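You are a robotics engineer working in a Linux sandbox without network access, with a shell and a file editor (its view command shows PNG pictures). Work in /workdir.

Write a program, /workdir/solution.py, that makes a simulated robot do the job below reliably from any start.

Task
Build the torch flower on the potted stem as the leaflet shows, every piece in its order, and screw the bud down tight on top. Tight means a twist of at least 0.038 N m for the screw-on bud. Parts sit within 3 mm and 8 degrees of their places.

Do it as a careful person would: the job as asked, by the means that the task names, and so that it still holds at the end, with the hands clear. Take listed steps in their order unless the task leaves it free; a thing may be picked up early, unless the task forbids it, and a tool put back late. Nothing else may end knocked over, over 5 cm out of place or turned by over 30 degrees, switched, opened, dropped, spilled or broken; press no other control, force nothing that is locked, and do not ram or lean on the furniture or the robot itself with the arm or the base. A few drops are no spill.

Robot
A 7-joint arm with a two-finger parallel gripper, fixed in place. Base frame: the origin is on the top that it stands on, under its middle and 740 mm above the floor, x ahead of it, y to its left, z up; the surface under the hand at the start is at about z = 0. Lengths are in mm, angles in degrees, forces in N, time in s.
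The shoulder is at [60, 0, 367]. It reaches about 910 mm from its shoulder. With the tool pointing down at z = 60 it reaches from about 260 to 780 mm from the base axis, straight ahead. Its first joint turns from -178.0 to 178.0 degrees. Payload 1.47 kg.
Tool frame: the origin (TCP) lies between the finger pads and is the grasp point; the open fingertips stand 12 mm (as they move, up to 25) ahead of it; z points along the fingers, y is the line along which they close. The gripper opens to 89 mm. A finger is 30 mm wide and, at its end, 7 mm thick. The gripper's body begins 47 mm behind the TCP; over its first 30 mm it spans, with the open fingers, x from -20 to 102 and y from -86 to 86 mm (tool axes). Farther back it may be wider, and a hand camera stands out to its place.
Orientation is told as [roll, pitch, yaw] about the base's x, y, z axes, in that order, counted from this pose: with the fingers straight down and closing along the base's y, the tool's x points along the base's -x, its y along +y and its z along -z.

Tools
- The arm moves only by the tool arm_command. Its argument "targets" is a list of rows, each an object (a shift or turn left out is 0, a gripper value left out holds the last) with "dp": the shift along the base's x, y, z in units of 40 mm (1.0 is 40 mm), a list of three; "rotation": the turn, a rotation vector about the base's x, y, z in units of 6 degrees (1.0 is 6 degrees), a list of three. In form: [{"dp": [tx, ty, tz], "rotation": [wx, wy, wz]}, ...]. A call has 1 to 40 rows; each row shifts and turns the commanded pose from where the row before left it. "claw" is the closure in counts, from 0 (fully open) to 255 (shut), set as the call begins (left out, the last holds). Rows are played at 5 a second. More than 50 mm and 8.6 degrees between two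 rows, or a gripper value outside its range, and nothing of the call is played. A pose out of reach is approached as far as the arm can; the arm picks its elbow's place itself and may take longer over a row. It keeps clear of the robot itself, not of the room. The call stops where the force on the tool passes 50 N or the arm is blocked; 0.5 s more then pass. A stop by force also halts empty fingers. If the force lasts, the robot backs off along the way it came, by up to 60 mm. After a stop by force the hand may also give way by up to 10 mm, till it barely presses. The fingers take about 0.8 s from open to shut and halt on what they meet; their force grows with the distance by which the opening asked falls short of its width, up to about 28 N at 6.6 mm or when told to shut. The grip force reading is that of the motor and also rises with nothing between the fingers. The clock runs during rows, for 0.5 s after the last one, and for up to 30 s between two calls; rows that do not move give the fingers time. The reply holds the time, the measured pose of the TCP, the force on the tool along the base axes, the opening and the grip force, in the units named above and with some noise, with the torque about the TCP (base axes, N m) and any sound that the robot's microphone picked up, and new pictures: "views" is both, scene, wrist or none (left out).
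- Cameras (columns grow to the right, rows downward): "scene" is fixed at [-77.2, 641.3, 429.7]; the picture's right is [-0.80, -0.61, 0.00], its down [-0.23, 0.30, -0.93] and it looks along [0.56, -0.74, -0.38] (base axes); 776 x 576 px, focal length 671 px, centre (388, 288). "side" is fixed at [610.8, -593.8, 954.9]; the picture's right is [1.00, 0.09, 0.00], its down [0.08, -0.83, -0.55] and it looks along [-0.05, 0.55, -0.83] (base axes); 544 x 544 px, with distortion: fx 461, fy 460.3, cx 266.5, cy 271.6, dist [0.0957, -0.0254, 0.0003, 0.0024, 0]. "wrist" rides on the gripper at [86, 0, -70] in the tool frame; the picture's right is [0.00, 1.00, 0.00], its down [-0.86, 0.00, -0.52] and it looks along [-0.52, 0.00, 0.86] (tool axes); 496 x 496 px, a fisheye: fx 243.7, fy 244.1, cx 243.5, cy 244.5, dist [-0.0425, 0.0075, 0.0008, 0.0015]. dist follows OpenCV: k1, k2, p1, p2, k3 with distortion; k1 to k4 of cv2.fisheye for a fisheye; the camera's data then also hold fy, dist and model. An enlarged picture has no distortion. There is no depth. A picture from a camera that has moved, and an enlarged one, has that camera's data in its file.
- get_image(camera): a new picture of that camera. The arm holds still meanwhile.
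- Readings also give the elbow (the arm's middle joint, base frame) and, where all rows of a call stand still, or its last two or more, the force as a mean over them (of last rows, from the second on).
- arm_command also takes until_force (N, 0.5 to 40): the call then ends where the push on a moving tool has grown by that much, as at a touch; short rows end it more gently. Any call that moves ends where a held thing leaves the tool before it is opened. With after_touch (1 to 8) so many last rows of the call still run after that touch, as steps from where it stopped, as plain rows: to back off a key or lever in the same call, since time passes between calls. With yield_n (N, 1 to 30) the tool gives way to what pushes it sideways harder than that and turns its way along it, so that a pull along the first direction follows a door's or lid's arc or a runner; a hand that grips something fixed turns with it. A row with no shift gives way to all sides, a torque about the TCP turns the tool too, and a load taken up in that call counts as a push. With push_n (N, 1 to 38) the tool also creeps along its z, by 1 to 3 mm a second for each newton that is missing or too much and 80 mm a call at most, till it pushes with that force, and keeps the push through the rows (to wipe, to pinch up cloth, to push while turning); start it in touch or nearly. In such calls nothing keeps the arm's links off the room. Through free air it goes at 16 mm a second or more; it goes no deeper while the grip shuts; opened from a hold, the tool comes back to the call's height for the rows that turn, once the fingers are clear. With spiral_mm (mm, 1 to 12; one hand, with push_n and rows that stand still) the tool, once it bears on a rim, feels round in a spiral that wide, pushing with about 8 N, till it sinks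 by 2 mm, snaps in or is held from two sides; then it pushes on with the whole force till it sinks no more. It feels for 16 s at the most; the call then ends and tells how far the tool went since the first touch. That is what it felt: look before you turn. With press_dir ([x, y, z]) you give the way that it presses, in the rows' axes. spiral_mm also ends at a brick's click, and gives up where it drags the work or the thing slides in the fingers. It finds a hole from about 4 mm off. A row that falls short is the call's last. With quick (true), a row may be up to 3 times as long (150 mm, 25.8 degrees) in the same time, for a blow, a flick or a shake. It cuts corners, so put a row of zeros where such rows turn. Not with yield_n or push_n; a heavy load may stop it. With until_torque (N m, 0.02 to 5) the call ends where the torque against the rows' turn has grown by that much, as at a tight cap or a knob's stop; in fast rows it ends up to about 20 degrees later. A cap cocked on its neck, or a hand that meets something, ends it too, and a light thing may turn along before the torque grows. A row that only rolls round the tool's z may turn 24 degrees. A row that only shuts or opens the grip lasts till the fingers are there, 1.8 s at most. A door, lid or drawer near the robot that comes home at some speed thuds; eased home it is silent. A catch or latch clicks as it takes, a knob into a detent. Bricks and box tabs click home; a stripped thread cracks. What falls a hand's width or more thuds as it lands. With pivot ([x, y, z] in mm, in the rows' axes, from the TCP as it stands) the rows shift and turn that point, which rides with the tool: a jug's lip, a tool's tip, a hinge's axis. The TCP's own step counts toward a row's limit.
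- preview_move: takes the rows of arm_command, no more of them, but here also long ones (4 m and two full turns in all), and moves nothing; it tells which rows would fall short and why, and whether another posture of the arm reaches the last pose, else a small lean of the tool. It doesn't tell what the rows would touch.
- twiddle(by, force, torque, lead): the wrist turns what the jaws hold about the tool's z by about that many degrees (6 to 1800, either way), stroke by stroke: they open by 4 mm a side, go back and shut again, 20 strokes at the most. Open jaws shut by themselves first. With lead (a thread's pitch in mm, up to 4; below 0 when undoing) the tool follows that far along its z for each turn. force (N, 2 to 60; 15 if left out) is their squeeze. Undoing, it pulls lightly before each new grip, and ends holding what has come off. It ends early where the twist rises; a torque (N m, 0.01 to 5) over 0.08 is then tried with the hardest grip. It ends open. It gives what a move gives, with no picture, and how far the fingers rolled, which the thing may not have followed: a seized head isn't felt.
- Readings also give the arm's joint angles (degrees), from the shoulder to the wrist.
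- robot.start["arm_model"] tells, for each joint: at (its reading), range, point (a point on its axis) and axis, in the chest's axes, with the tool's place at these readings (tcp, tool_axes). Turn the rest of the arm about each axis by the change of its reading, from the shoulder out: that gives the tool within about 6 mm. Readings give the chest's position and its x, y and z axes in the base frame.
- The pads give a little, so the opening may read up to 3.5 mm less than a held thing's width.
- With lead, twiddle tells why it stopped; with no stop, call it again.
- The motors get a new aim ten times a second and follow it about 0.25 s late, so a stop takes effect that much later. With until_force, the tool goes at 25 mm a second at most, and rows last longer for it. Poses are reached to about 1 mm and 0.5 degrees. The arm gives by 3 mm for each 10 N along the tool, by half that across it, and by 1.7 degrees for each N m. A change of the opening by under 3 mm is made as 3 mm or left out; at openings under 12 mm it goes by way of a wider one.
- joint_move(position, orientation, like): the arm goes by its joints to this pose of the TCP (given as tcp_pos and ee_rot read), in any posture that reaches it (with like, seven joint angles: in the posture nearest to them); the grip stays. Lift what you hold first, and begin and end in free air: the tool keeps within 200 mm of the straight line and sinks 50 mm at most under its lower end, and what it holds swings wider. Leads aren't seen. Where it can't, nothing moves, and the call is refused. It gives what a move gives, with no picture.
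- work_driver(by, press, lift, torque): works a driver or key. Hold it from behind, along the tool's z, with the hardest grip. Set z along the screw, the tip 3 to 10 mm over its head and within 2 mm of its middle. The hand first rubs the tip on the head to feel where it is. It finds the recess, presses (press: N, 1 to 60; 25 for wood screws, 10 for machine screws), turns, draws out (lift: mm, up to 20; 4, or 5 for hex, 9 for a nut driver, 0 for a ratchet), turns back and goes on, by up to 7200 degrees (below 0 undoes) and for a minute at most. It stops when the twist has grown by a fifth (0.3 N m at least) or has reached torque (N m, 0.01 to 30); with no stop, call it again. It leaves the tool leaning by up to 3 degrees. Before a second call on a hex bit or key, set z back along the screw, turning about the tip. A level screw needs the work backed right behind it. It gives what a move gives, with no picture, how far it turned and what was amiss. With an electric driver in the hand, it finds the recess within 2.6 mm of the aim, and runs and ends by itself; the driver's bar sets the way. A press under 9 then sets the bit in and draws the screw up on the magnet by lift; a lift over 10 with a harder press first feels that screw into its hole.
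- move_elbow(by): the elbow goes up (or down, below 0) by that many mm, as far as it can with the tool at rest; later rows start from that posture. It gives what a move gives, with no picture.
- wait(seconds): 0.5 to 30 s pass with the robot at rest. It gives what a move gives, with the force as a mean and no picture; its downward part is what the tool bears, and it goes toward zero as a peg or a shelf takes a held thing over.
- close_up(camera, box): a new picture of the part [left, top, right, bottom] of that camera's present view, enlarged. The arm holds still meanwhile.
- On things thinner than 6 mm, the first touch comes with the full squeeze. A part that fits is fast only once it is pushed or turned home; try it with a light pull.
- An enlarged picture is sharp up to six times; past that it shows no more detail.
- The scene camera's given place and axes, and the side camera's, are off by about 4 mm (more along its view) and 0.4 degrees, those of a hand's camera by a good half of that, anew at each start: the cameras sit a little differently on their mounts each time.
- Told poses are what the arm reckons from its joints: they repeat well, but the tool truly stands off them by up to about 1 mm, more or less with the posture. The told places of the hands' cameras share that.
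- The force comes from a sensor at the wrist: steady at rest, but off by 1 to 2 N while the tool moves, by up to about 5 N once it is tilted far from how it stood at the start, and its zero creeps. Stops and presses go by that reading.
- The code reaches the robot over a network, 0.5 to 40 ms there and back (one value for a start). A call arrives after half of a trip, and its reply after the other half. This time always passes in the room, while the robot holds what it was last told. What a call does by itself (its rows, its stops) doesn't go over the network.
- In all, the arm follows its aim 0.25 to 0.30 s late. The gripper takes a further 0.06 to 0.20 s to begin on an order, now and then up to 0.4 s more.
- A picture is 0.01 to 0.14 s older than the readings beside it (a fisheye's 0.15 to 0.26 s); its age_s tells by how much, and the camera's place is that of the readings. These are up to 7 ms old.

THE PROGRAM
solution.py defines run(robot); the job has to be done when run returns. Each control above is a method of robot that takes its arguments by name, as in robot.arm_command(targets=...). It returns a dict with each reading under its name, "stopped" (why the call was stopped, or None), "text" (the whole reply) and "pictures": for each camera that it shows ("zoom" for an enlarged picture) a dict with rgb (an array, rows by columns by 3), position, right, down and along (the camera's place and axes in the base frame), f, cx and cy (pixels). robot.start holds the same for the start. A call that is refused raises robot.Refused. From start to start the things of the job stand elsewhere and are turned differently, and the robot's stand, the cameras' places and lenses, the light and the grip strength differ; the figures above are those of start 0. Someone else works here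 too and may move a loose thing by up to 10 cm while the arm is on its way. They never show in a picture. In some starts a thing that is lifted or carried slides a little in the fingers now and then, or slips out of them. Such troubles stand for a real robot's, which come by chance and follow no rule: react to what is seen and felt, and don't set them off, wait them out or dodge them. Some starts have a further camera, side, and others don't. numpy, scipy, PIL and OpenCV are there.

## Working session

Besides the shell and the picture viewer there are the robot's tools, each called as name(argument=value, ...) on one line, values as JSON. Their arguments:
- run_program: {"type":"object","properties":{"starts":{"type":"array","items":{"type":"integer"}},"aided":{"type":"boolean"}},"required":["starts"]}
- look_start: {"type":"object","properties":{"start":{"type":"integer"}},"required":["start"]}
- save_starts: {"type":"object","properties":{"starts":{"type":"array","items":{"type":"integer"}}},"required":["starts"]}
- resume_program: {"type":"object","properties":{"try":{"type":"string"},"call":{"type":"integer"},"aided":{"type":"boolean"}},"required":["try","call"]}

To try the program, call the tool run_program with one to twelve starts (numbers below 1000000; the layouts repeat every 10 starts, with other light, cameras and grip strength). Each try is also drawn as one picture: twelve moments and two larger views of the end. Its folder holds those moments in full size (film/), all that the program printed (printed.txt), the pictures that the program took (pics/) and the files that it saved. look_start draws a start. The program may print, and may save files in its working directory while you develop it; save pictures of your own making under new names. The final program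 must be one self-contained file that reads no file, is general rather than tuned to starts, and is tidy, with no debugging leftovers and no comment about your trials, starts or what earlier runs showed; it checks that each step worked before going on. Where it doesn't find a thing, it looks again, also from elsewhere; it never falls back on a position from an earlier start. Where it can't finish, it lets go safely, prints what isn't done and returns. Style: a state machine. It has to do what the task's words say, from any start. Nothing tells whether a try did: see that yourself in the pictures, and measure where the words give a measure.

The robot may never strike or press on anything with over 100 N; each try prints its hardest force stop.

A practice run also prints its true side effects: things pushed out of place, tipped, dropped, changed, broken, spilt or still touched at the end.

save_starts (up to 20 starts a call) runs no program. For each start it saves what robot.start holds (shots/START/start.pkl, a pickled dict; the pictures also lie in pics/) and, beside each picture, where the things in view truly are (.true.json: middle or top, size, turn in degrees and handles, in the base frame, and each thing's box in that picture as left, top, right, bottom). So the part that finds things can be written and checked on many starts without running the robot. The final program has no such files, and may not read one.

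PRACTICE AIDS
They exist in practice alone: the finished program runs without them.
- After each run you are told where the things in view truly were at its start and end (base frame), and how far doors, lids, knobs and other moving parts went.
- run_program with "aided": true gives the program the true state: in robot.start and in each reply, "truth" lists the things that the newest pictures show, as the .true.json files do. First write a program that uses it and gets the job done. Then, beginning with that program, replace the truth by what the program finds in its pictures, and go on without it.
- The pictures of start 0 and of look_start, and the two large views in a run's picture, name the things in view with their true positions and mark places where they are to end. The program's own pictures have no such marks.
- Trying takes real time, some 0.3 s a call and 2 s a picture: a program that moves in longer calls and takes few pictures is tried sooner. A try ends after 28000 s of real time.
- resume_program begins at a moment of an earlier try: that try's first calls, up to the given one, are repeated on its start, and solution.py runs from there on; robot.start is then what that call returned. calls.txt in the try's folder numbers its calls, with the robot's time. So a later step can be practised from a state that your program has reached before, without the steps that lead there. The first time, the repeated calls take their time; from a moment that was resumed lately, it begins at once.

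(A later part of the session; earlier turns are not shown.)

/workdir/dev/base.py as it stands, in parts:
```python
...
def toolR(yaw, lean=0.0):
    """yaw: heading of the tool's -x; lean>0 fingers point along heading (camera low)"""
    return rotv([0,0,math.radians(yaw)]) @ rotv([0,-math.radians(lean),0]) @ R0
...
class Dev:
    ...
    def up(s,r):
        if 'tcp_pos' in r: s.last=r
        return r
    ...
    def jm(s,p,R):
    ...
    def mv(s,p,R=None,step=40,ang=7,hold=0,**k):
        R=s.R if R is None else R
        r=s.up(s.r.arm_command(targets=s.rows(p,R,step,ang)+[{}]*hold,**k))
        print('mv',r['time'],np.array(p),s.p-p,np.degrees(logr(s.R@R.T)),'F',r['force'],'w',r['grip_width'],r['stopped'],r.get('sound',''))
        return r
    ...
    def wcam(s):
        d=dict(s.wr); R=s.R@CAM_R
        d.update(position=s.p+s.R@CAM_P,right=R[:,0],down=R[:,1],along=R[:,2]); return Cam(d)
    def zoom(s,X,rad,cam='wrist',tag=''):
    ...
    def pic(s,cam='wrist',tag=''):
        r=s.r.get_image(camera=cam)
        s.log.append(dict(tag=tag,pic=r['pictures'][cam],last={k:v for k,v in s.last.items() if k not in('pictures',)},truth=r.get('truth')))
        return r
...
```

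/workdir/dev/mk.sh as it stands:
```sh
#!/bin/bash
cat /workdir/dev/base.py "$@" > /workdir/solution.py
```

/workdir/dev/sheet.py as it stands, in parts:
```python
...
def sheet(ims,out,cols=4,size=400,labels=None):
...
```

View /workdir/start0/pics/000_scene.png

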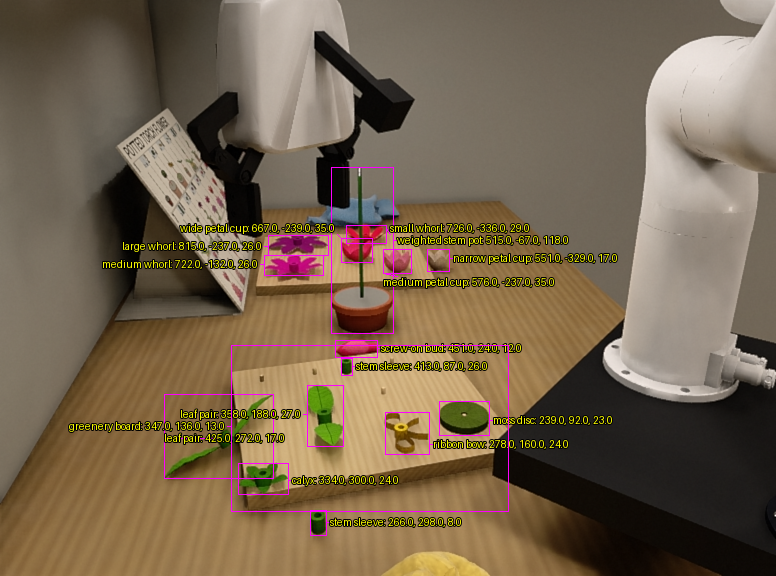

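View /workdir/v/leaflet.png

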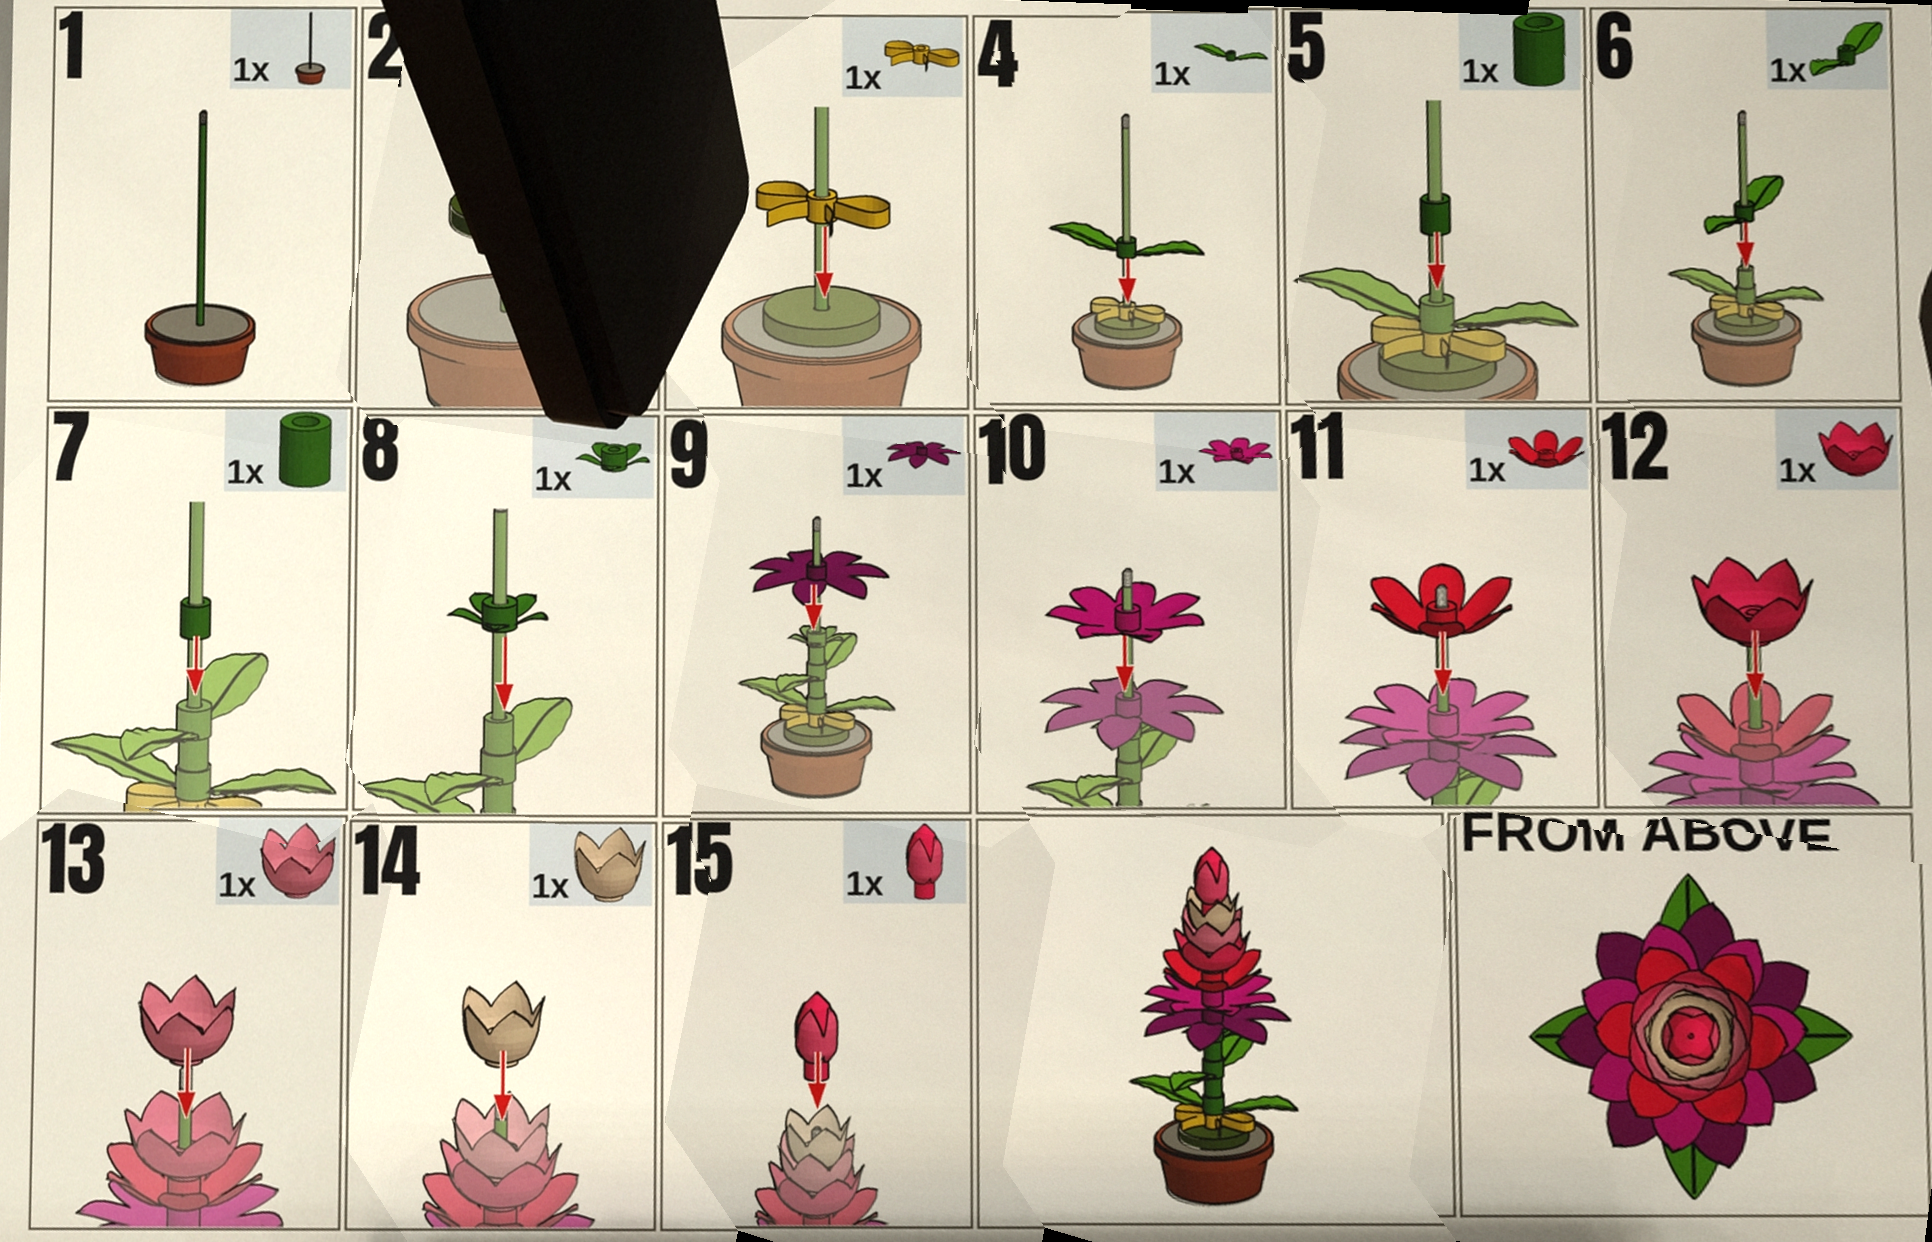

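```bash
cd /workdir; cat dev/e5.py; cat dev/e2.py; python3 -c "
import json
print(json.dumps(json.load(open('shots/0/pics/'+sorted(__import__('os').listdir('shots/0/pics'))[0])))[:600])
"; ls shots/0 shots/0/pics
```

```text
RAD={'moss disc':34,'ribbon bow':38,'leaf pair':78,'stem sleeve':16,'calyx':30,'large whorl':68,'medium whorl':60,'small whorl':52,'wide petal cup':38,'medium petal cup':34,'narrow petal cup':30,'screw-on bud':35}
def run(robot):
    d=Dev(robot); d.fixed=robot.start['pictures']; S=robot.start
    T=[t for t in robot.start['truth'] if t['name'] in RAD]
    pot=np.array(tr(S,'weighted stem pot')['centre'])
    for t in T: d.zoom(t['centre'],RAD[t['name']],'scene','S '+t['name']); d.zoom(t['centre'],RAD[t['name']],'side','D '+t['name'])
    sc=Cam(d.fixed['scene']); P=np.array([400,200,190.]); v=P-sc.p; h=math.degrees(math.atan2(v[1],v[0]))
    for R in (toolR(h+180,-20), toolR(h+90)):
        if abs(R[2,2])>.99: R=rotv(np.cross(unit([v[0],v[1],0]),UP)*math.radians(-20))@R
        d.mv([d.p[0],d.p[1],330]); d.jm(P+[0,0,100],R); d.mv(P,R)
        for c in (0,210):
            d.grip(c); d.zoom(P-R[:,2]*80,140,'scene','hand')
    d.grip(0)
    wall=unit([1,1,0])
    def orbit(name,near,azs,els=(33,60),dist=200):
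        t=tr(S,name,np.array(near)); X=np.array(t['centre'])
        for az,el in [(a,e) for a in azs for e in els]+[(azs[0]+20,88)]:
            p,R=d.lookpose(X,dist if el<50 else dist*.9,az,el)
            pts=np.array([p+R@np.array(o) for o in ([0,0,15],[0,60,0],[0,-60,0],[100,0,-70],[0,0,-100],[0,0,-200],[0,0,-260])])
            if (np.linalg.norm(pts[:,:2]-pot[:2],axis=1)<85)[pts[:,2]<290].any() or (pts@wall-pts[:,2]*.5>400).any() or (np.linalg.norm(pts[:,:2],axis=1)<230).any(): print('skip',name,az,el); continue
            d.mv([d.p[0],d.p[1],340])
            if d.jm([p[0],p[1],340],R) is None: continue
            d.mv(p,R,hold=1,until_force=None) if False else d.mv(p,R,hold=1)
            d.pic(tag='all')
            c=d.wcam()
            for u in T:
                v=np.array(u['centre'])-c.p; n=np.linalg.norm(v)
                if u is t or (n<300 and v@c.R[:,2]/n>.85 and (d.R.T@v)[0]/n>-.68): d.zoom(u['centre'],RAD[u['name']],tag=u['name'])
    orbit('ribbon bow',[0,0],[-20,70,160,-110])
    orbit('leaf pair',[277,218],[-45,135,-135])
    orbit('screw-on bud',[0,0],[20,-60],els=(33,))
    orbit('narrow petal cup',[0,0],[-10,-70,60])
    orbit('medium petal cup',[0,0],[10,60])
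    orbit('small whorl',[0,0],[-10,30])
    orbit('medium whorl',[0,0],[20,55])
    orbit('large whorl',[0,0],[0,30],dist=240)
    d.mv([d.p[0],d.p[1],340])
    for az in (60,-50):
        p=np.array([60+300*math.cos(math.radians(az)),300*math.sin(math.radians(az)),380]); d.jm(p,toolR(az+180)); d.pic(tag='stand')
    d.save()
RAD={'moss disc':34,'ribbon bow':40,'leaf pair':80,'stem sleeve':16,'calyx':30,'large whorl':68,'medium whorl':60,'small whorl':52,'wide petal cup':40,'medium petal cup':35,'narrow petal cup':30,'screw-on bud':35}
def run(robot):
    d=Dev(robot); d.fixed=robot.start['pictures']
    T=[t for t in robot.start['truth'] if t['name'] in RAD]
    pot=np.array([t for t in robot.start['truth'] if 'pot' in t['name']][0]['centre'])
    for t in T: d.zoom(t['centre'],RAD[t['name']],'scene',t['name'])
    d.zoom([pot[0],pot[1],230],15,'scene','tip')
    def shoot(rng=230):
        c=d.wcam(); d.pic(tag='all')
        for t in T:
            v=np.array(t['centre'])-c.p; n=np.linalg.norm(v); vt=d.R.T@v/n
            if n<rng and vt[0]>-0.72 and (v@c.R[:,2])/n>0.72:
                d.zoom(t['centre'],RAD[t['name']],'wrist',t['name'])
    def go(c,yaw):
        R=toolR(yaw); p=np.array(c,float)-R@CAM_P
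        d.mv([d.p[0],d.p[1],300])
        if d.jm([p[0],p[1],300],R) is None: return False
        d.mv(p,R,hold=1); return True
    for c,yaw in (([680,-200,170],180),([600,-310,170],180),([520,-120,170],180),([520,-230,170],120),([570,-420,170],90),([650,-390,170],150),([440,-370,170],60),([480,-300,170],60)):
        if go(c,yaw): shoot()
    for yaw in (180,90,0):
        R=toolR(yaw); p=np.array([pot[0],pot[1],237+32])
        d.mv([d.p[0],d.p[1],300])
        if d.jm(p+[0,0,31],R) is None: continue
        d.mv(p,R,hold=1); d.pic(tag='tipall'); d.zoom([pot[0],pot[1],232],12,tag='tip'); d.zoom([pot[0],pot[1],40],55,tag='pot')
    for c,yaw in (([140,-250,170],-150),([60,-290,175],-170),([100,-400,170],150),([-20,-400,170],60),([-35,-300,175],-40),([94,-180,200],-100)):
        if go(c,yaw): shoot()
    d.mv([d.p[0],d.p[1],300])
    for c in (255,215,180,140,100,50,0):
        d.grip(c); d.pic(tag='grip%d'%c)
    d.save()
{"position": [-77.2, 641.3, 429.7], "right": [-0.7957, -0.6057, 0.0], "down": [-0.2291, 0.301, -0.9257], "along": [0.5607, -0.7366, -0.3783], "f": 670.6, "cx": 388.0, "cy": 288.0, "age_s": 0.039}
shots/0:
pics
start.pkl

shots/0/pics:
000_scene.json
000_scene.png
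000_scene.true.json
000_side.json
000_side.png
000_side.true.json
000_wrist.json
000_wrist.png
000_wrist.true.json
```

```bash
cd /workdir; python3 - <<'E'
import json,glob
for s in range(20):
    T={}
    for f in sorted(glob.glob(f'shots/{s}/pics/*.true.json')):
        d=json.load(open(f))
        d=d if isinstance(d,list) else d.get('things',d)
        for t in d:
            T[(t['name'],tuple(round(x/5) for x in t['centre']))]=t
    if s==0: print(json.dumps(list(T.values())[3]))
    if s<10 or s in(10,11):
        print('==',s,[f.split('_')[-1][:-10] for f in sorted(glob.glob(f'shots/{s}/pics/*.true.json'))])
        print('; '.join(f"{t['name'].replace('petal ','')[:12]} {t['centre'][0]:.0f},{t['centre'][1]:.0f},{t['centre'][2]:.0f} y{t['yaw']:.0f}"+(f" T{t['tilt']:.0f}" if t['tilt']>2 else '') for k,t in sorted(T.items())))
E
```

```text
{"name": "leaf pair", "centre": [425.0, 272.0, 17.0], "size": [144.0, 30.0, 17.0], "yaw": -98.0, "tilt": 33, "foot_top_z": [-17.0, 51.0], "box": [194, 242, 277, 257]}
== 0 ['scene', 'side', 'wrist']
calyx 334,300,24 y139; greenery boa 347,136,13 y-37; large whorl 815,-237,26 y-46; leaf pair 358,188,27 y-40 T5; leaf pair 425,272,17 y-98 T33; medium cup 576,-237,35 y-46; medium whorl 722,-132,26 y-46; moss disc 239,92,23 y-37; narrow cup 551,-329,17 y-73; ribbon bow 278,160,24 y-37; screw-on bud 451,24,12 y-36 T88; small whorl 726,-336,29 y-46; stem sleeve 266,298,8 y90; stem sleeve 413,87,26 y-160; weighted ste 515,-67,118 y-132; wide cup 667,-239,35 y-46
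== 1 ['scene', 'side', 'wrist']
calyx 272,124,24 y-45; greenery boa 278,161,13 y-45; large whorl 809,-218,26 y-45; leaf pair 245,-24,11 y-36 T57; leaf pair 277,218,26 y-45; medium cup 569,-223,35 y-45; medium whorl 713,-115,26 y-45; moss disc 165,133,23 y-45; narrow cup 593,-372,17 y-119; ribbon bow 304,283,24 y-95; screw-on bud 467,142,14 y-22 T103; small whorl 721,-318,29 y-45; stem sleeve 382,78,6 y-135 T90; stem sleeve 439,195,26 y-95; weighted ste 445,-64,118 y-27; wide cup 645,-262,35 y-154
== 2 ['scene', 'side', 'wrist']
calyx 95,308,24 y3; greenery boa 71,337,13 y3; large whorl 726,418,26 y0; leaf pair 29,375,26 y3; leaf pair 47,492,11 y29 T32; medium cup 634,235,35 y144; medium whorl 586,423,26 y0; moss disc 16,234,23 y3; narrow cup 597,157,17 y-124; ribbon bow 2,311,24 y3; screw-on bud 215,365,12 y45 T88; small whorl 753,257,29 y-88; stem sleeve 139,348,26 y-101; stem sleeve 259,481,8 y97; weighted ste 390,282,118 y106; wide cup 595,317,35 y81
== 3 ['scene', 'side', 'wrist']
calyx 311,-157,24 y-79; large whorl 418,-726,26 y-90; leaf pair 414,-122,26 y50; leaf pair 452,20,25 y51 T24; medium cup 241,-582,35 y-87; medium whorl 423,-586,26 y-90; moss disc 226,-90,23 y-79; narrow cup 128,-694,17 y-135; ribbon bow 259,-240,24 y154; screw-on bud 309,23,12 y123 T88; small whorl 263,-758,29 y-81; stem sleeve 347,-248,26 y31; stem sleeve 483,-233,8 y33; weighted ste 275,-383,118 y-162; wide cup 320,-576,35 y56
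== 4 ['scene', 'side', 'wrist']
calyx 128,308,24 y0; large whorl 726,418,26 y0; leaf pair -30,438,11 y108 T42; leaf pair 129,497,11 y-147 T29; medium cup 582,240,35 y25; medium whorl 536,424,26 y91; moss disc 46,238,23 y0; narrow cup 670,166,17 y175 T43; ribbon bow 209,182,15 y61 T23; screw-on bud 253,284,13 y51 T77; small whorl 735,285,29 y0; stem sleeve 210,316,26 y-58; stem sleeve 256,472,8 y85; weighted ste 393,348,118 y89; wide cup 642,319,35 y-179 T5
== 5 ['scene', 'side', 'wrist']
calyx 169,368,24 y-32; large whorl 726,418,26 y0; leaf pair 137,448,26 y-11; leaf pair 237,174,12 y-3 T66; medium cup 583,150,17 y-173; medium whorl 586,423,26 y0; moss disc 80,236,23 y-4; narrow cup 770,204,35 y67; ribbon bow 75,314,24 y-4; screw-on bud 273,516,12 y-107 T97; small whorl 735,285,29 y0; stem sleeve -25,421,8 y116; stem sleeve 275,325,8 y107; weighted ste 421,270,118 y21; whorl board 655,335,13 y0; wide cup 570,272,35 y-70
== 6 ['scene', 'side', 'wrist']
calyx 314,18,24 y-49; greenery boa 285,-86,13 y-81; large whorl 418,-726,26 y-90; leaf pair 338,-144,27 y101 T5; leaf pair 393,53,26 y87; medium cup 245,-560,35 y-90; medium whorl 423,-585,26 y-90; moss disc 177,-43,23 y-81; narrow cup 153,-710,17 y130; ribbon bow 196,-241,15 y-107 T22; screw-on bud 263,-250,12 y46 T88; small whorl 290,-765,29 y-106; stem sleeve 299,-129,26 y13; stem sleeve 437,-258,8 y32; weighted ste 346,-337,118 y-69; wide cup 310,-625,35 y-90
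== 7 ['scene', 'side', 'wrist']
calyx 339,-5,24 y128; large whorl 804,-223,26 y-44; leaf pair 277,195,26 y-29; leaf pair 309,252,26 y-29; medium cup 534,-262,35 y171; medium whorl 706,-123,26 y-44; moss disc 191,83,23 y-29; narrow cup 593,-406,17 y-44; ribbon bow 332,288,10 y-29 T90; screw-on bud 455,99,12 y-146 T97; small whorl 697,-378,29 y32; stem sleeve 180,206,8 y131; stem sleeve 198,175,26 y-3; weighted ste 502,-104,118 y-128; whorl board 695,-234,13 y-44; wide cup 597,-166,35 y-40
== 8 ['scene', 'side', 'wrist']
calyx 137,305,24 y0; greenery boa 115,335,13 y0; large whorl 726,418,26 y0; leaf pair 75,375,26 y0; leaf pair 75,440,26 y0; medium cup 575,234,35 y-81; medium whorl 508,405,18 y7 T25; moss disc 55,235,23 y0; narrow cup 717,166,16 y-8 T70; ribbon bow 257,329,14 y-37 T22; screw-on bud 267,414,12 y-123 T88; small whorl 735,285,29 y0; stem sleeve 189,417,26 y148; stem sleeve 258,239,8 y101; weighted ste 416,282,118 y7; wide cup 625,310,35 y0
== 9 ['scene', 'side', 'wrist']
calyx 518,-117,24 y148; greenery boa 600,-280,13 y165; large whorl -26,-418,26 y180; leaf pair 590,-312,26 y-7; leaf pair 611,-391,26 y165; medium cup 140,-245,35 y-180; medium whorl 114,-423,26 y180; moss disc 684,-199,23 y165; narrow cup 94,-158,17 y146; ribbon bow 419,-375,6 y-96 T180; screw-on bud 523,-229,30 y-35 T90; small whorl -35,-285,29 y180; stem sleeve 518,-379,26 y-111; stem sleeve 567,-428,6 y165 T90; weighted ste 341,-368,118 y123; wide cup 61,-273,35 y-1
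== 10 ['scene', 'side', 'wrist']
calyx 334,300,24 y139; greenery boa 347,136,13 y-37; large whorl 815,-237,26 y-46; leaf pair 358,188,27 y-40 T5; leaf pair 425,272,17 y-98 T33; medium cup 576,-237,35 y-46; medium whorl 722,-132,26 y-46; moss disc 239,92,23 y-37; narrow cup 551,-329,17 y-73; ribbon bow 278,160,24 y-37; screw-on bud 451,24,12 y-36 T88; small whorl 726,-336,29 y-46; stem sleeve 266,298,8 y90; stem sleeve 413,87,26 y-160; weighted ste 515,-67,118 y-132; wide cup 667,-239,35 y-46
== 11 ['scene', 'side', 'wrist']
calyx 272,124,24 y-45; large whorl 809,-218,26 y-45; leaf pair 245,-24,11 y-36 T57; leaf pair 277,218,26 y-45; medium cup 569,-223,35 y-45; medium whorl 713,-115,26 y-45; moss disc 165,133,23 y-45; narrow cup 593,-372,17 y-119; ribbon bow 304,283,24 y-95; screw-on bud 467,142,14 y-22 T103; small whorl 721,-318,29 y-45; stem sleeve 382,78,6 y-135 T90; stem sleeve 439,195,26 y-95; weighted ste 445,-64,118 y-27; whorl board 700,-226,13 y-45; wide cup 645,-262,35 y-154
```

```bash
cd /workdir; cat > dev/t1.py <<'E'
import sys; sys.path.insert(0,'dev')
from base import *; from sheet import sheet
L=pickle.load(open('runs/008_start2/log.pkl','rb'))
print([l['tag'] for l in L])
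sel=[l for l in L if l['tag']=='tip'][:6]+[l for l in L if l['tag']=='pot'][:2]+[l for l in L if l['tag']=='finger'][:8:2]
sheet([l['pic']['rgb'] for l in sel],'v/a.png',4,400)
print({k:v for k,v in sel[0]['pic'].items() if k!='rgb'}, sel[0]['box']); print(sel[0]['last'].keys())
E
python3 dev/t1.py
```

```text
['', 'tip', 'pot', 'tip', 'pot', 'tip', 'pot', 'tip', 'pot', 'tip', 'pot', 'tip', 'pot', 'tip', 'pot', 'tip', 'pot', 'tip', 'pot', 'finger', 'finger', 'finger', 'finger', 'finger', 'finger', 'finger', 'finger']
{'position': array([405.9, 198.2, 347. ]), 'right': array([-0.98, -0.18, -0.  ]), 'down': array([-0.16,  0.84,  0.52]), 'along': array([-0.09,  0.51, -0.86]), 'f': 1850.3, 'cx': 255.5, 'cy': 63.2, 'age_s': 0.189} [222, 248, 263, 289]
dict_keys(['stopped', 'text', 'time', 'tcp_pos', 'ee_rot', 'force', 'torque', 'grip_width', 'grasp_force', 'joint angles', 'elbow', "joints allow a turn about the tool's z of", 'chest position', 'chest axes', 'truth'])
```

View /workdir/v/a.png

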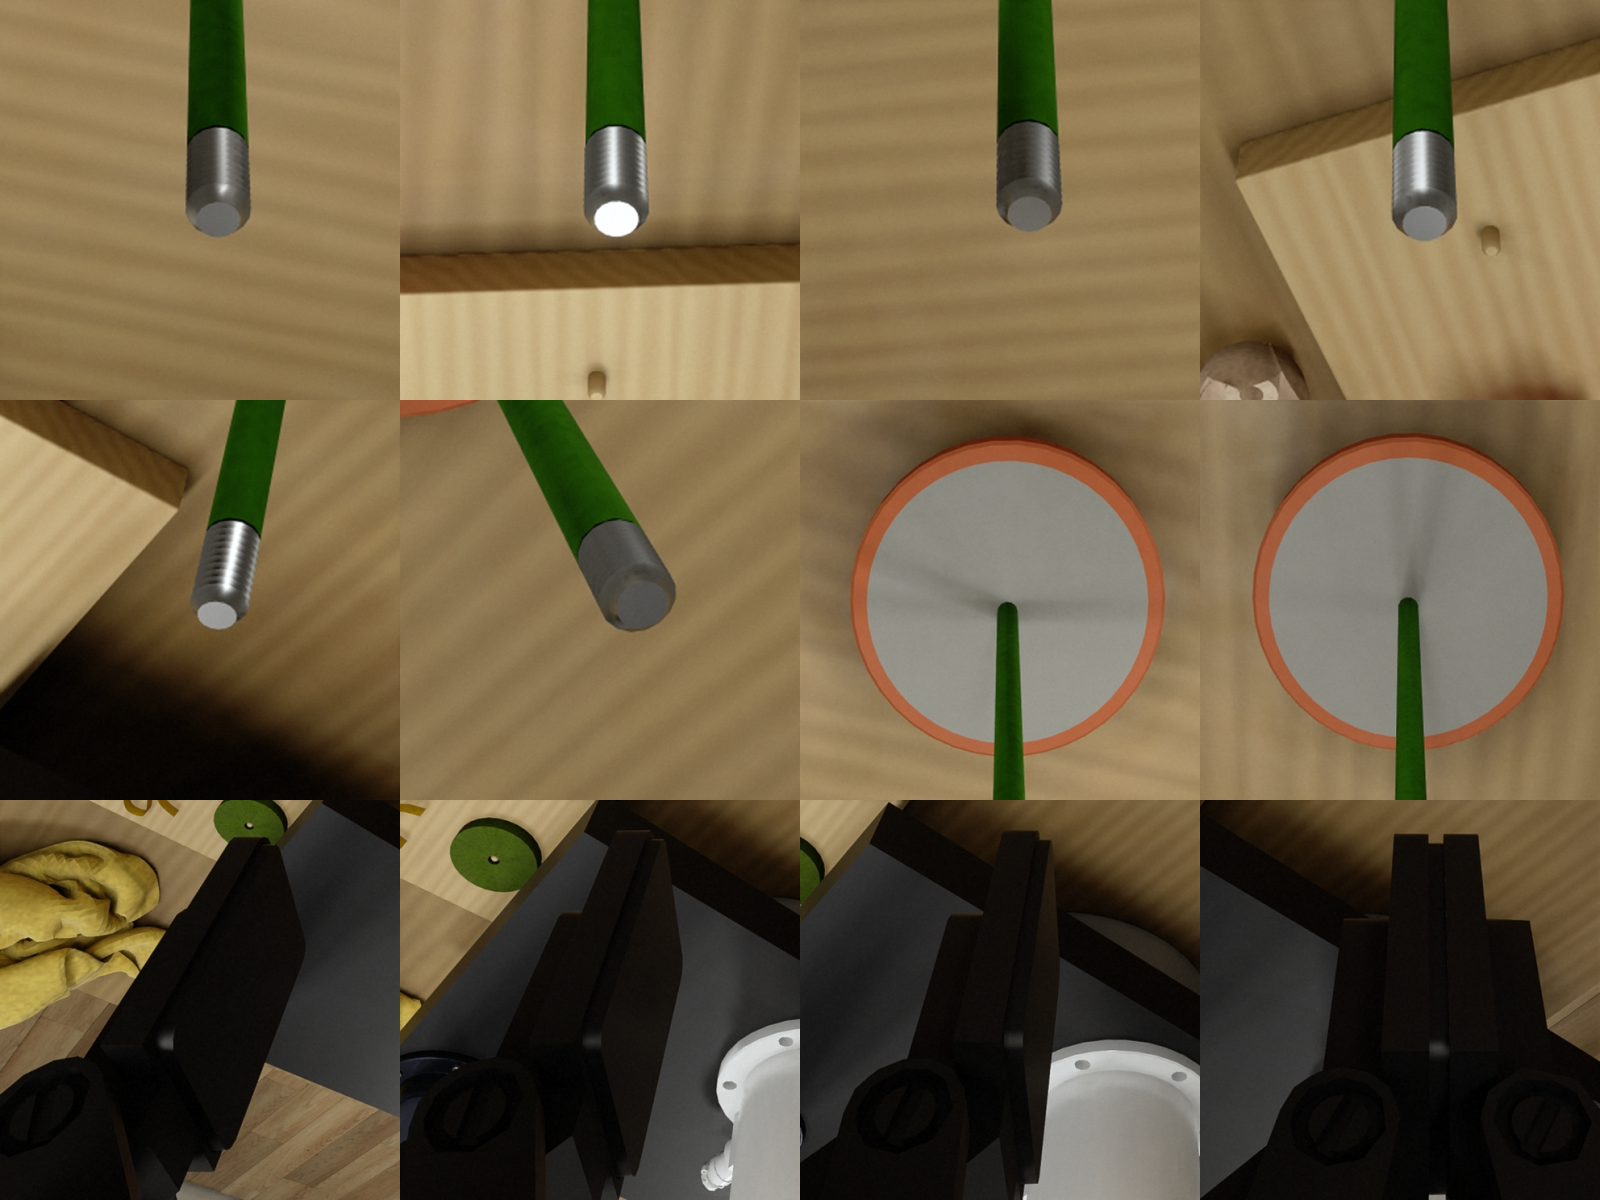

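```bash
mkdir -p /workdir/src; cd /workdir; cat > src/a_geometry.py <<'E'
import math

import cv2
import numpy as np
from scipy import ndimage
from scipy.interpolate import CubicSpline
from scipy.spatial.transform import Rotation

# ---------------------------------------------------------------------------------------------
# Geometry.  A pose is a 4 x 4 matrix; most helpers also take stacks of them.
# ---------------------------------------------------------------------------------------------

EX, EY, UP = np.eye(3)
FINGERS_DOWN = np.diag([-1.0, 1.0, -1.0])


def norm(v):
    return np.linalg.norm(v, axis=-1)


def unit(v):
    v = np.asarray(v, float)
    return v / (norm(v)[..., None] + 1e-12)


def rotation(vector):
    """Rotation matrices for rotation vectors in radians."""
    vector = np.asarray(vector, float)
    return Rotation.from_rotvec(vector.reshape(-1, 3)).as_matrix().reshape(vector.shape + (3,))


def rotation_vector(matrix):
    return Rotation.from_matrix(matrix.reshape(-1, 3, 3)).as_rotvec().reshape(matrix.shape[:-1])


def pose(position=(0, 0, 0), axes=np.eye(3)):
    position, axes = np.asarray(position, float), np.asarray(axes, float)
    out = np.zeros(np.broadcast_shapes(position.shape[:-1], axes.shape[:-2]) + (4, 4))
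    out[..., :3, :3], out[..., :3, 3], out[..., 3, 3] = axes, position, 1.0
    return out


def turn(axis, degrees):
    return pose(axes=rotation(np.radians(degrees)[..., None] * np.asarray(axis, float)))


def inverse(p):
    axes = np.swapaxes(p[..., :3, :3], -1, -2)
    return pose(-(axes @ p[..., :3, 3:])[..., 0], axes)


def carry(p, points):
    """Points (n x 3) moved by a pose, or by each of a stack of poses."""
    return points @ np.swapaxes(p[..., :3, :3], -1, -2) + p[..., None, :3, 3]


def shifted(p, by):
    return pose(by) @ p


def raised(p, by):
    return shifted(p, np.asarray(by, float)[..., None] * UP)


def placed(p, position):
    return pose(position, p[..., :3, :3])


def angle_between(p, q):
    trace = np.sum(p[..., :3, :3] * q[..., :3, :3], axis=(-1, -2))
    return np.degrees(np.arccos(np.clip((trace - 1) / 2, -1, 1)))


def distance(p, q):
    return norm(p[..., :3, 3] - q[..., :3, 3])


def tilt(p):
    """Angle between a pose's z and the vertical."""
    return np.degrees(np.arccos(np.clip(p[..., 2, 2], -1, 1)))


def heading(p):
    """Turn of a nearly upright pose about the vertical."""
    return np.degrees(np.arctan2(p[..., 1, 0] - p[..., 0, 1], p[..., 0, 0] + p[..., 1, 1]))


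def wrap(degrees, period=360.0):
    return (degrees + period / 2) % period - period / 2


def between(p, q, shares):
    """Poses on the straight way from p to q."""
    shares = np.asarray(shares, float)[..., None]
    spin = rotation(shares * rotation_vector(q[:3, :3] @ p[:3, :3].T))
    return pose(p[:3, 3] + shares * (q[:3, 3] - p[:3, 3]), spin @ p[:3, :3])


def squared_up(columns):
    u, _, vt = np.linalg.svd(np.array(columns, float).T)
    return u @ vt


def lattice(*axes):
    return np.stack(np.meshgrid(*axes, indexing="ij"), -1).reshape(-1, len(axes)).astype(float)

E
cat > dev/core0.py <<'E'
# first draft of mesh + view + edge measuring, for model fitting
import sys,pickle; sys.path.insert(0,'/workdir/src'); sys.path.insert(0,'/workdir/dev')
from a_geometry import *
np.set_printoptions(precision=2, suppress=True, linewidth=170)
class Mesh:
    def __init__(s,tubes):
        quads=[];pairs=[];edges=[];nv=nq=0
        for t in tubes:
            m,n=t.shape[:2]; v=np.arange(m*n).reshape(m,n)+nv; w=np.roll(v,-1,1); q=np.arange((m-1)*n).reshape(m-1,n)+nq
            quads.append(np.stack([v[:-1],w[:-1],w[1:],v[1:]],-1).reshape(-1,4))
            edges+= [np.stack([w[:-1],w[1:]],-1).reshape(-1,2), np.stack([v[1:],w[1:]],-1).reshape(-1,2)]
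            pairs+= [np.stack([q,np.roll(q,-1,1)],-1).reshape(-1,2), np.stack([q,np.roll(q,-1,0)],-1).reshape(-1,2)]
            nv+=m*n; nq+=(m-1)*n
        s.V=np.concatenate([t.reshape(-1,3) for t in tubes]); s.Q=np.concatenate(quads); s.E=np.concatenate(edges); s.P=np.concatenate(pairs)
def revolve(profile,n=32):
    r,z=np.array(profile,float).T; a=np.linspace(0,2*np.pi,n,endpoint=False)
    return np.stack([np.outer(r,np.cos(a)),np.outer(r,np.sin(a)),np.outer(z,np.ones(n))],-1)
class View:
    def __init__(s,d,last=None):
        s.rgb=d['rgb']; s.told=pose(d['position'],squared_up([d['right'],d['down'],d['along']])); s.pose=s.told
        s.f=np.array([d['f'],d.get('fy',d['f'])]); s.c=np.array([d['cx'],d['cy']])-.5
        s.fish=np.array(d['dist']) if d.get('model')=='fisheye' else None
        s.img=cv2.GaussianBlur(s.rgb.astype(np.float32),(0,0),.8); s.size=np.array(s.rgb.shape[1::-1])
        if last is not None:
            s.tool=pose(last['tcp_pos'],Rotation.from_euler('xyz',last['ee_rot'],degrees=True).as_matrix()@FINGERS_DOWN); s.w=last['grip_width']
    def project(s,X):
        X=(X-s.pose[:3,3])@s.pose[:3,:3]
        if s.fish is None: return X[...,:2]/np.maximum(X[...,2:],1)*s.f+s.c
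        r=norm(X[...,:2])+1e-9; t=np.arctan2(r,X[...,2])
        return X[...,:2]*(t*np.polyval(np.r_[s.fish[::-1],1],t*t)/r)[...,None]*s.f+s.c
def sample(img,uv):
    uv=uv.astype(np.float32); return cv2.remap(img,uv[...,0],uv[...,1],cv2.INTER_LINEAR,borderMode=cv2.BORDER_REPLICATE)
def paint(mask,quads):
    for q in np.round(np.clip(quads,-2000,2000)*16).astype(np.int32): cv2.fillConvexPoly(mask,q,1,cv2.LINE_8,4)
    return mask
def outline(view,mesh,P,step=5):
    uv=view.project(carry(P,mesh.V)); c=uv[mesh.Q]; d1=c[:,2]-c[:,0]; d2=c[:,3]-c[:,1]
    front=d1[:,0]*d2[:,1]>d1[:,1]*d2[:,0]
    mask=paint(np.zeros(view.size[::-1],np.uint8),c[front])
    k=np.flatnonzero(front[mesh.P[:,0]]!=front[mesh.P[:,1]]); e=mesh.E[k]; d=uv[e[:,1]]-uv[e[:,0]]
    L=np.minimum(norm(d),3000)+1e-9; cum=np.cumsum(L); at=np.arange(step/2,cum[-1],step); i=np.searchsorted(cum,at); t=(1-(cum[i]-at)/L[i])[:,None]
    e=e[i]; u=view.project(carry(P,mesh.V[e[:,0]]*(1-t)+mesh.V[e[:,1]]*t)); n=unit(d[i][:,::-1]*[1,-1])
    n*=np.sign(np.sum(n*(u-c[mesh.P[k[i]]].mean((1,2))),-1))[:,None]
    ok=(u>4).all(1)&(u<view.size-5).all(1)
    o=np.clip(np.round(u+2.2*n).astype(int),0,view.size-1); ok&=mask[o[:,1],o[:,0]]==0
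    return e[ok],t[ok],u[ok],n[ok],mask
def measure(view,mesh,P,reach,prob=None,step=5,skip=None):
    e,t,u,n,mask=outline(view,mesh,P,step)
    X=carry(P,mesh.V[e[:,0]]*(1-t)+mesh.V[e[:,1]]*t)
    if skip is not None and len(X):
        ok=~skip(view,X); e,t,u,n,X=e[ok],t[ok],u[ok],n[ok],X[ok]
    if len(X)<3: return None
    g=np.stack([np.sum((view.project(X+.1*a)-u)*n,-1)*10 for a in np.eye(3)],-1); sc=norm(g)
    k=int(max(2,math.ceil(reach*np.median(sc))))+3; s=np.arange(-k,k+1.)
    line=u[:,None]+n[:,None]*s[:,None]; side=n[:,None,::-1]*[1.2,-1.2]
    prof=(sample(view.img,line)+sample(view.img,line+side)+sample(view.img,line-side))/3
    G=norm(prof[:,2:]-prof[:,:-2]); s=s[1:-1]
    peak=(G[:,1:-1]>=G[:,:-2])&(G[:,1:-1]>G[:,2:]); S=G[:,1:-1]/(G[:,1:-1]+15)*peak
    if prob is not None:
        p=sample(prob,line); S=S*(.05+.15*p[:,:-4]+np.maximum(p[:,:-4]-p[:,4:],0))
    S=S*np.exp(-.5*(s[1:-1]/(k-2))**2*2)
    j=S.argmax(1); r=np.arange(len(j)); a,b,c=G[r,j],G[r,j+1],G[r,j+2]
    off=s[j+1]+np.clip(.5*(a-c)/np.minimum(a-2*b+c,-1e-6),-.5,.5)
    return dict(e=e,t=t,X=X,m=g/sc[:,None],r=off/sc,w=S[r,j],u=u,n=n,off=off,sc=sc)
def overlay(view,mesh,P,M=None,col=(0,255,255)):
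    im=view.rgb.copy(); e,t,u,n,_=outline(view,mesh,P,3)
    for p in u: im[int(round(p[1])),int(round(p[0]))]=col; im[int(round(p[1]))+1,int(round(p[0]))]=col
    return im
def nudged(P,d): return pose(P[:3,3]+d[3:],rotation(d[:3])@P[:3,:3])
E
cat > dev/t2.py <<'E'
from core0 import *; from sheet import sheet
from scipy.optimize import least_squares
def stem(p): return Mesh([revolve([(0,42)]+[(p[0],z) for z in np.linspace(42,227,12)]+[(p[1],227.01),(p[1],237-p[3]),(p[2],237),(0,237)])])
def pot(p): return Mesh([revolve([(0,0),(35,0),(43,p[6]),(p[4],p[6]),(p[4],p[5]),(0,p[5])],48)])
for run in ('008_start2','008_start6'):
    L=pickle.load(open(f'runs/{run}/log.pkl','rb'))
    c=np.array([t for t in L[0]['truth'] if 'pot' in t['name']][0]['centre']); c[2]=0
    for use in (range(18),range(8),range(0,18,2)):
        LL=[l for l in L if l['tag'] in('tip','pot')]; LL=[LL[i] for i in use]
        V=[View(l['pic'],l['last']) for l in LL]
        x=np.r_[np.zeros(6),c,3,3,2,1.5,46,42,33]
        def setcam(x):
            for v in V: v.pose=v.told@nudged(np.eye(4),x[:6])
        for reach in (5,3,1.5,.8,.4,.4):
            setcam(x); ms=(stem(x[9:]),pot(x[9:])); P=pose(x[6:9])
            M=[measure(v,ms[l['tag']=='pot'],P,reach*(1+(l['tag']=='pot'))) for v,l in zip(V,LL)]
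            def res(y,split=False):
                setcam(y); ms=(stem(y[9:]),pot(y[9:])); out=[]
                for v,l,m in zip(V,LL,M):
                    W=ms[l['tag']=='pot'].V; X=W[m['e'][:,0]]*(1-m['t'])+W[m['e'][:,1]]*m['t']+y[6:9]
                    out.append((np.sum((v.project(X)-m['u'])*m['n'],-1)-m['off'])*np.sqrt(m['w']))
                if split: return out
                return np.concatenate(out+[y[:3]*200,y[3:6]*.5,y[8:9]*3,(y[9:]-[3,3,2,1.5,46,42,33])*1])
            x=least_squares(res,x,loss='cauchy',f_scale=max(.7,reach*2),max_nfev=15).x
        print(run,np.degrees(x[:3]),x[3:6],x[6:9]-c,x[9:],np.array([np.median(abs(r)) for r in res(x,True)]))
    ms=(stem(x[9:]),pot(x[9:]))
    for v in V: print((inverse(v.tool)@v.told)[:3,3],end=' ')
    print()
sheet([overlay(v,ms[0],pose(x[6:9])) for v in V[:8]],'v/a.png',4,496)
E
python3 dev/t2.py
```

```text
008_start2 [-0.18  0.53  0.29] [-3.18  0.29  3.11] [1.   0.81 0.03] [ 2.98  2.97  1.44  2.19 43.29 42.72 27.35] [1.31 0.87 2.37 1.35 1.32 0.76 1.13 0.66 1.2  1.18 1.47 0.74 1.05 1.04 1.8  0.83 0.79 1.2 ]
008_start2 [0.1  0.65 0.12] [-3.49  0.91  2.67] [0.88 0.96 0.  ] [ 2.99  3.02  1.63  2.41 43.37 41.81 13.46] [1.28 0.66 1.32 0.71 1.42 0.99 1.23 0.59]
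008_start2 [-0.01 -0.19 -0.05] [-1.37  1.52  2.04] [0.91 0.76 0.06] [ 3.    3.01  2.53  0.76 46.   42.   33.  ] [0.21 2.8  0.15 0.13 1.06 0.26 0.78 0.12 0.19]
[ 85.21  -0.41 -69.95] [ 85.99  -0.75 -70.05] [ 86.19   0.28 -69.85] [ 85.41   0.66 -69.75] [ 86.31  -0.07 -70.25] [ 86.57  -0.23 -70.35] [ 86.67  -0.17 -70.4 ] [ 86.25   0.15 -70.45] [ 86.3   -0.06 -70.25] 
008_start6 [ 0.18 -0.05  0.19] [ -0.34 -78.91 127.37] [   1.1     0.17 -152.87] [ 2.97  2.99  1.99  1.68 45.91 40.95 40.7 ] [0.26 0.86 1.03 0.65 0.28 0.44 0.35 0.79 0.3  0.38 0.1  0.32 0.66 0.34 3.13 1.18 0.7  0.55]
008_start6 [0.9  0.06 0.01] [-0.62  2.56  9.9 ] [ 0.66  0.48 -0.1 ] [ 2.73  2.73  0.51  3.08 42.87 42.15 47.98] [0.3  0.66 0.37 0.51 0.32 0.59 0.57 0.38]
008_start6 [0.22 0.01 0.23] [ -0.5  -68.12 109.86] [   1.04    0.24 -132.05] [ 2.96  2.98  1.66  1.93 46.   42.   33.  ] [0.23 0.83 0.6  0.46 0.22 0.11 0.55 3.13 0.32]
[ 85.09   0.22 -70.15] [ 85.39  -0.45 -70.05] [ 85.74  -0.52 -70.15] [ 86.1    0.2  -70.05] [ 85.67  -0.69 -70.3 ] [ 85.56  -1.16 -70.45] [ 85.46  -0.45 -69.95] [ 85.33  -0.72 -70.4 ] [ 85.58  -0.6  -70.25] 
```

```bash
cd /workdir; cat > dev/t2.py <<'E'
from core0 import *; from sheet import sheet
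from scipy.optimize import least_squares
def stem(p): return Mesh([revolve([(0,42)]+[(3,z) for z in np.linspace(42,227,12)]+[(3,237-p[1]),(p[0],237),(0,237)])])
def pot(p): return Mesh([revolve([(0,0),(35,0),(43,p[4]),(p[2],p[4]),(p[2],p[3]),(0,p[3])],48)])
def chroma(v):
    l=np.log(v.img+4); return l[...,0]-l[...,1],l[...,2]-l[...,1]
def sg(x): return np.clip(x+.5,0,1)
def pstem(v):
    a,b=chroma(v); return np.maximum(sg((-.1-a)/.2),sg((b+.22)/.15)*sg((.2-a)/.1)).astype(np.float32)
def ppot(v):
    a,b=chroma(v); return (sg((a-.5)/.2)*sg((-.2-b)/.2)).astype(np.float32)
ims=[]
for run in ('008_start2','008_start6'):
  L=pickle.load(open(f'runs/{run}/log.pkl','rb'))
  c=np.array([t for t in L[0]['truth'] if 'pot' in t['name']][0]['centre']); c[2]=0
  for mode in 'AB':
    for use in (range(18),range(8),range(0,18,2)):
        LL=[l for l in L if l['tag'] in('tip','pot')]; LL=[LL[i] for i in use]
        V=[View(l['pic'],l['last']) for l in LL]; PR=[(ppot if l['tag']=='pot' else pstem)(v) for v,l in zip(V,LL)]
        if mode=='B':
            for v in V: v.told=placed(v.told,v.tool[:3,3]+v.told[:3,:3]@[0,-86*.8556+70*.5177,-86*.5177-70*.8556])
        x0=np.r_[np.zeros(6),c,2,1.5,46,42,33]; x=x0.copy()
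        def setcam(x):
            for v in V: v.pose=v.told@nudged(np.eye(4),x[:6])
        for reach in (5,4,3,1.5,.8,.4,.4):
            setcam(x); ms=(stem(x[9:]),pot(x[9:])); P=pose(x[6:9])
            M=[measure(v,ms[l['tag']=='pot'],P,reach*(1+(l['tag']=='pot')),pr) for v,l,pr in zip(V,LL,PR)]
            def res(y,split=False):
                setcam(y); ms=(stem(y[9:]),pot(y[9:])); out=[]
                for v,l,m in zip(V,LL,M):
                    W=ms[l['tag']=='pot'].V; X=W[m['e'][:,0]]*(1-m['t'])+W[m['e'][:,1]]*m['t']+y[6:9]
                    out.append((np.sum((v.project(X)-m['u'])*m['n'],-1)-m['off'])*np.sqrt(m['w']))
                if split: return out
                return np.concatenate(out+[y[:3]*200,y[3:6]*.5,y[8:9]*100,(y[9:]-x0[9:])*(100 if reach>1 else 1)])
            x=least_squares(res,x,loss='soft_l1',f_scale=max(.7,reach*2),max_nfev=15).x
        print(run,mode,np.degrees(x[:3]),x[3:6],x[6:9]-c,x[9:],np.array([np.median(abs(r)) for r in res(x,True)]).round(1))
        if mode=='A' and len(use)==18: ims+=[overlay(v,ms[l['tag']=='pot'],pose(x[6:9])) for v,l in list(zip(V,LL))[5:9]]
sheet(ims,'v/a.png',4,496)
E
python3 dev/t2.py
```

```text
008_start2 A [-0.06 -0.17 -0.03] [-1.37  0.88  2.71] [0.98 0.8  0.  ] [ 1.9   1.78 45.91 41.62 32.7 ] [1.2 0.6 2.4 1.2 0.5 0.3 0.3 0.2 0.9 0.7 0.6 0.2 0.7 0.3 0.2 0.2 0.6 0.1]
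008_start2 A [-0.23 -0.39  0.38] [-0.72  0.44  1.98] [ 0.96  0.89 -0.  ] [ 2.03  1.74 45.74 43.43 33.98] [1.5 0.3 1.2 0.7 0.6 0.7 0.8 0.3]
008_start2 A [-0.04 -0.21 -0.04] [-1.28  1.09  2.56] [0.93 0.78 0.  ] [ 2.11  1.58 46.   42.   33.  ] [0.3 2.6 0.2 0.2 1.  0.6 0.8 0.1 0.2]
008_start2 B [-0.06 -0.15 -0.07] [-1.4   1.42  2.48] [ 0.52  0.3  -0.  ] [ 2.38  1.27 45.82 42.51 32.87] [1.1 0.6 0.8 0.8 0.2 0.5 0.4 0.4 0.9 0.9 0.3 0.4 0.5 0.4 1.3 0.2 0.8 0.4]
008_start2 B [-0.23 -0.28  0.2 ] [-1.03  0.73  2.23] [ 0.51  0.29 -0.  ] [ 2.23  1.48 45.73 43.61 34.11] [0.7 0.5 0.5 0.8 0.1 0.6 0.4 0.4]
008_start2 B [-0.16 -0.24 -0.04] [-1.15  1.14  2.67] [0.46 0.3  0.  ] [ 2.31  1.33 46.   42.   33.  ] [0.4 0.7 0.5 0.3 0.9 0.6 0.6 0.7 0.5]
008_start6 A [0.17 0.01 0.13] [-0.47  0.45 -3.35] [ 0.84  0.47 -0.  ] [ 1.96  2.06 45.96 40.95 31.78] [1.1 0.8 1.2 0.5 1.3 0.8 1.9 1.  0.9 0.7 0.5 0.4 1.1 0.2 3.1 1.4 1.  0.3]
008_start6 A [-0.14  0.1  -0.03] [-0.76 -0.35 -4.29] [ 0.73  0.44 -0.  ] [ 2.03  1.81 45.65 44.01 34.76] [0.9 0.9 0.2 0.8 0.3 0.6 1.3 0.9]
008_start6 A [0.19 0.07 0.18] [-0.61  0.57 -3.22] [ 0.74  0.56 -0.  ] [ 1.96  2.05 46.   42.   33.  ] [0.4 0.6 2.1 0.7 0.8 0.5 0.9 3.2 0.6]
008_start6 B [0.12 0.09 0.02] [-0.71  0.23 -3.27] [ 0.23  0.12 -0.  ] [ 1.34  3.11 46.17 39.52 31.11] [0.6 1.2 0.9 0.4 0.4 0.9 1.8 1.  2.5 0.7 0.4 0.9 0.4 0.7 3.7 1.5 1.5 0.5]
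008_start6 B [-0.1   0.02  0.11] [-0.51 -0.05 -4.11] [ 0.16  0.12 -0.  ] [ 1.75  1.92 45.77 43.18 34.09] [0.5 1.  0.4 0.6 0.3 1.1 1.2 0.9]
008_start6 B [0.25 0.07 0.24] [-0.63  0.82 -3.42] [ 0.1   0.15 -0.  ] [ 1.64  2.6  46.   42.   33.  ] [0.3 0.3 0.7 0.6 0.8 0.5 0.6 3.7 1.2]
```

```bash
cd /workdir; cat > dev/e7.py <<'E'
NAMES=['moss disc','ribbon bow','leaf pair','stem sleeve','calyx','large whorl','medium whorl','small whorl','wide petal cup','medium petal cup','narrow petal cup','screw-on bud','weighted stem pot']
def run(robot):
    import builtins,io,contextlib
    d=Dev(robot); d.fixed=robot.start['pictures']; S=robot.start
    known={}
    def note(T):
        for t in T: known[(t['name'],tuple(np.round(np.array(t['centre'])/8).astype(int)))]=t
    note(S['truth'])
    with contextlib.redirect_stdout(io.StringIO()) as f:
        d.mv([d.p[0],d.p[1],316])
        for az in (100,60,20,-20,-60,-100):
            a=math.radians(az); P=[60+412*math.cos(a),412*math.sin(a),316]
            if d.jm(P,toolR(az+180,-31)) is None: continue
            d.up(robot.arm_command(targets=[{}]))
            note(d.pic(tag='survey')['truth']); c=d.wcam()
            pts=[np.array([*t['centre'][:2],20]) for t in known.values() if t['name'] in NAMES and np.linalg.norm(np.array(t['centre'][:2])-c.p[:2])<520]
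            while pts:
                Q=np.array(pts); D=np.linalg.norm(Q[:,None]-Q,axis=-1)<110; i=D.sum(1).argmax()
                m=Q[D[i]]; ctr=(m.min(0)+m.max(0))/2; d.zoom(ctr,np.linalg.norm(m-ctr,axis=1).max()+75,tag='tile'); pts=list(Q[~D[i]])
        pot=np.array([t for t in known.values() if 'pot' in t['name']][0]['centre']); tip=np.array([pot[0],pot[1],237.])
        az=math.degrees(math.atan2(pot[1],pot[0]-60))
        d.jm(tip+[0,0,80],toolR(az+180,-31)); d.jm(tip+[0,0,80],toolR(az+180-120))
        def step(dp=(0,0,0),w=(0,0,0),n=1,hold=1,**k):
            d.up(robot.arm_command(targets=[{'dp':(np.array(dp)/40/n).tolist(),'rotation':(np.array(w)/6/n).tolist()}]*n+[{}]*hold,**k))
        def look():
            d.zoom(tip-[0,0,6],14,tag='tip'); d.zoom([tip[0],tip[1],42],55,tag='pot')
        step([0,0,-40])
        for k in range(3):
            look()
            if k<2: step(w=[0,0,120],n=6)
        step(w=[0,0,-120],n=6)
        for dp in ([45,0,0],[-45,45,40]):
            step(dp,n=3); look()
    print('\n'.join(l for l in f.getvalue().split('\n') if l.startswith(('refused','no ik'))), len(d.log))
    pickle.dump(dict(log=d.log,start=S,known=list(known.values())),open('log.pkl','wb'))
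E
dev/mk.sh dev/e7.py
```

```text
(no output)
```

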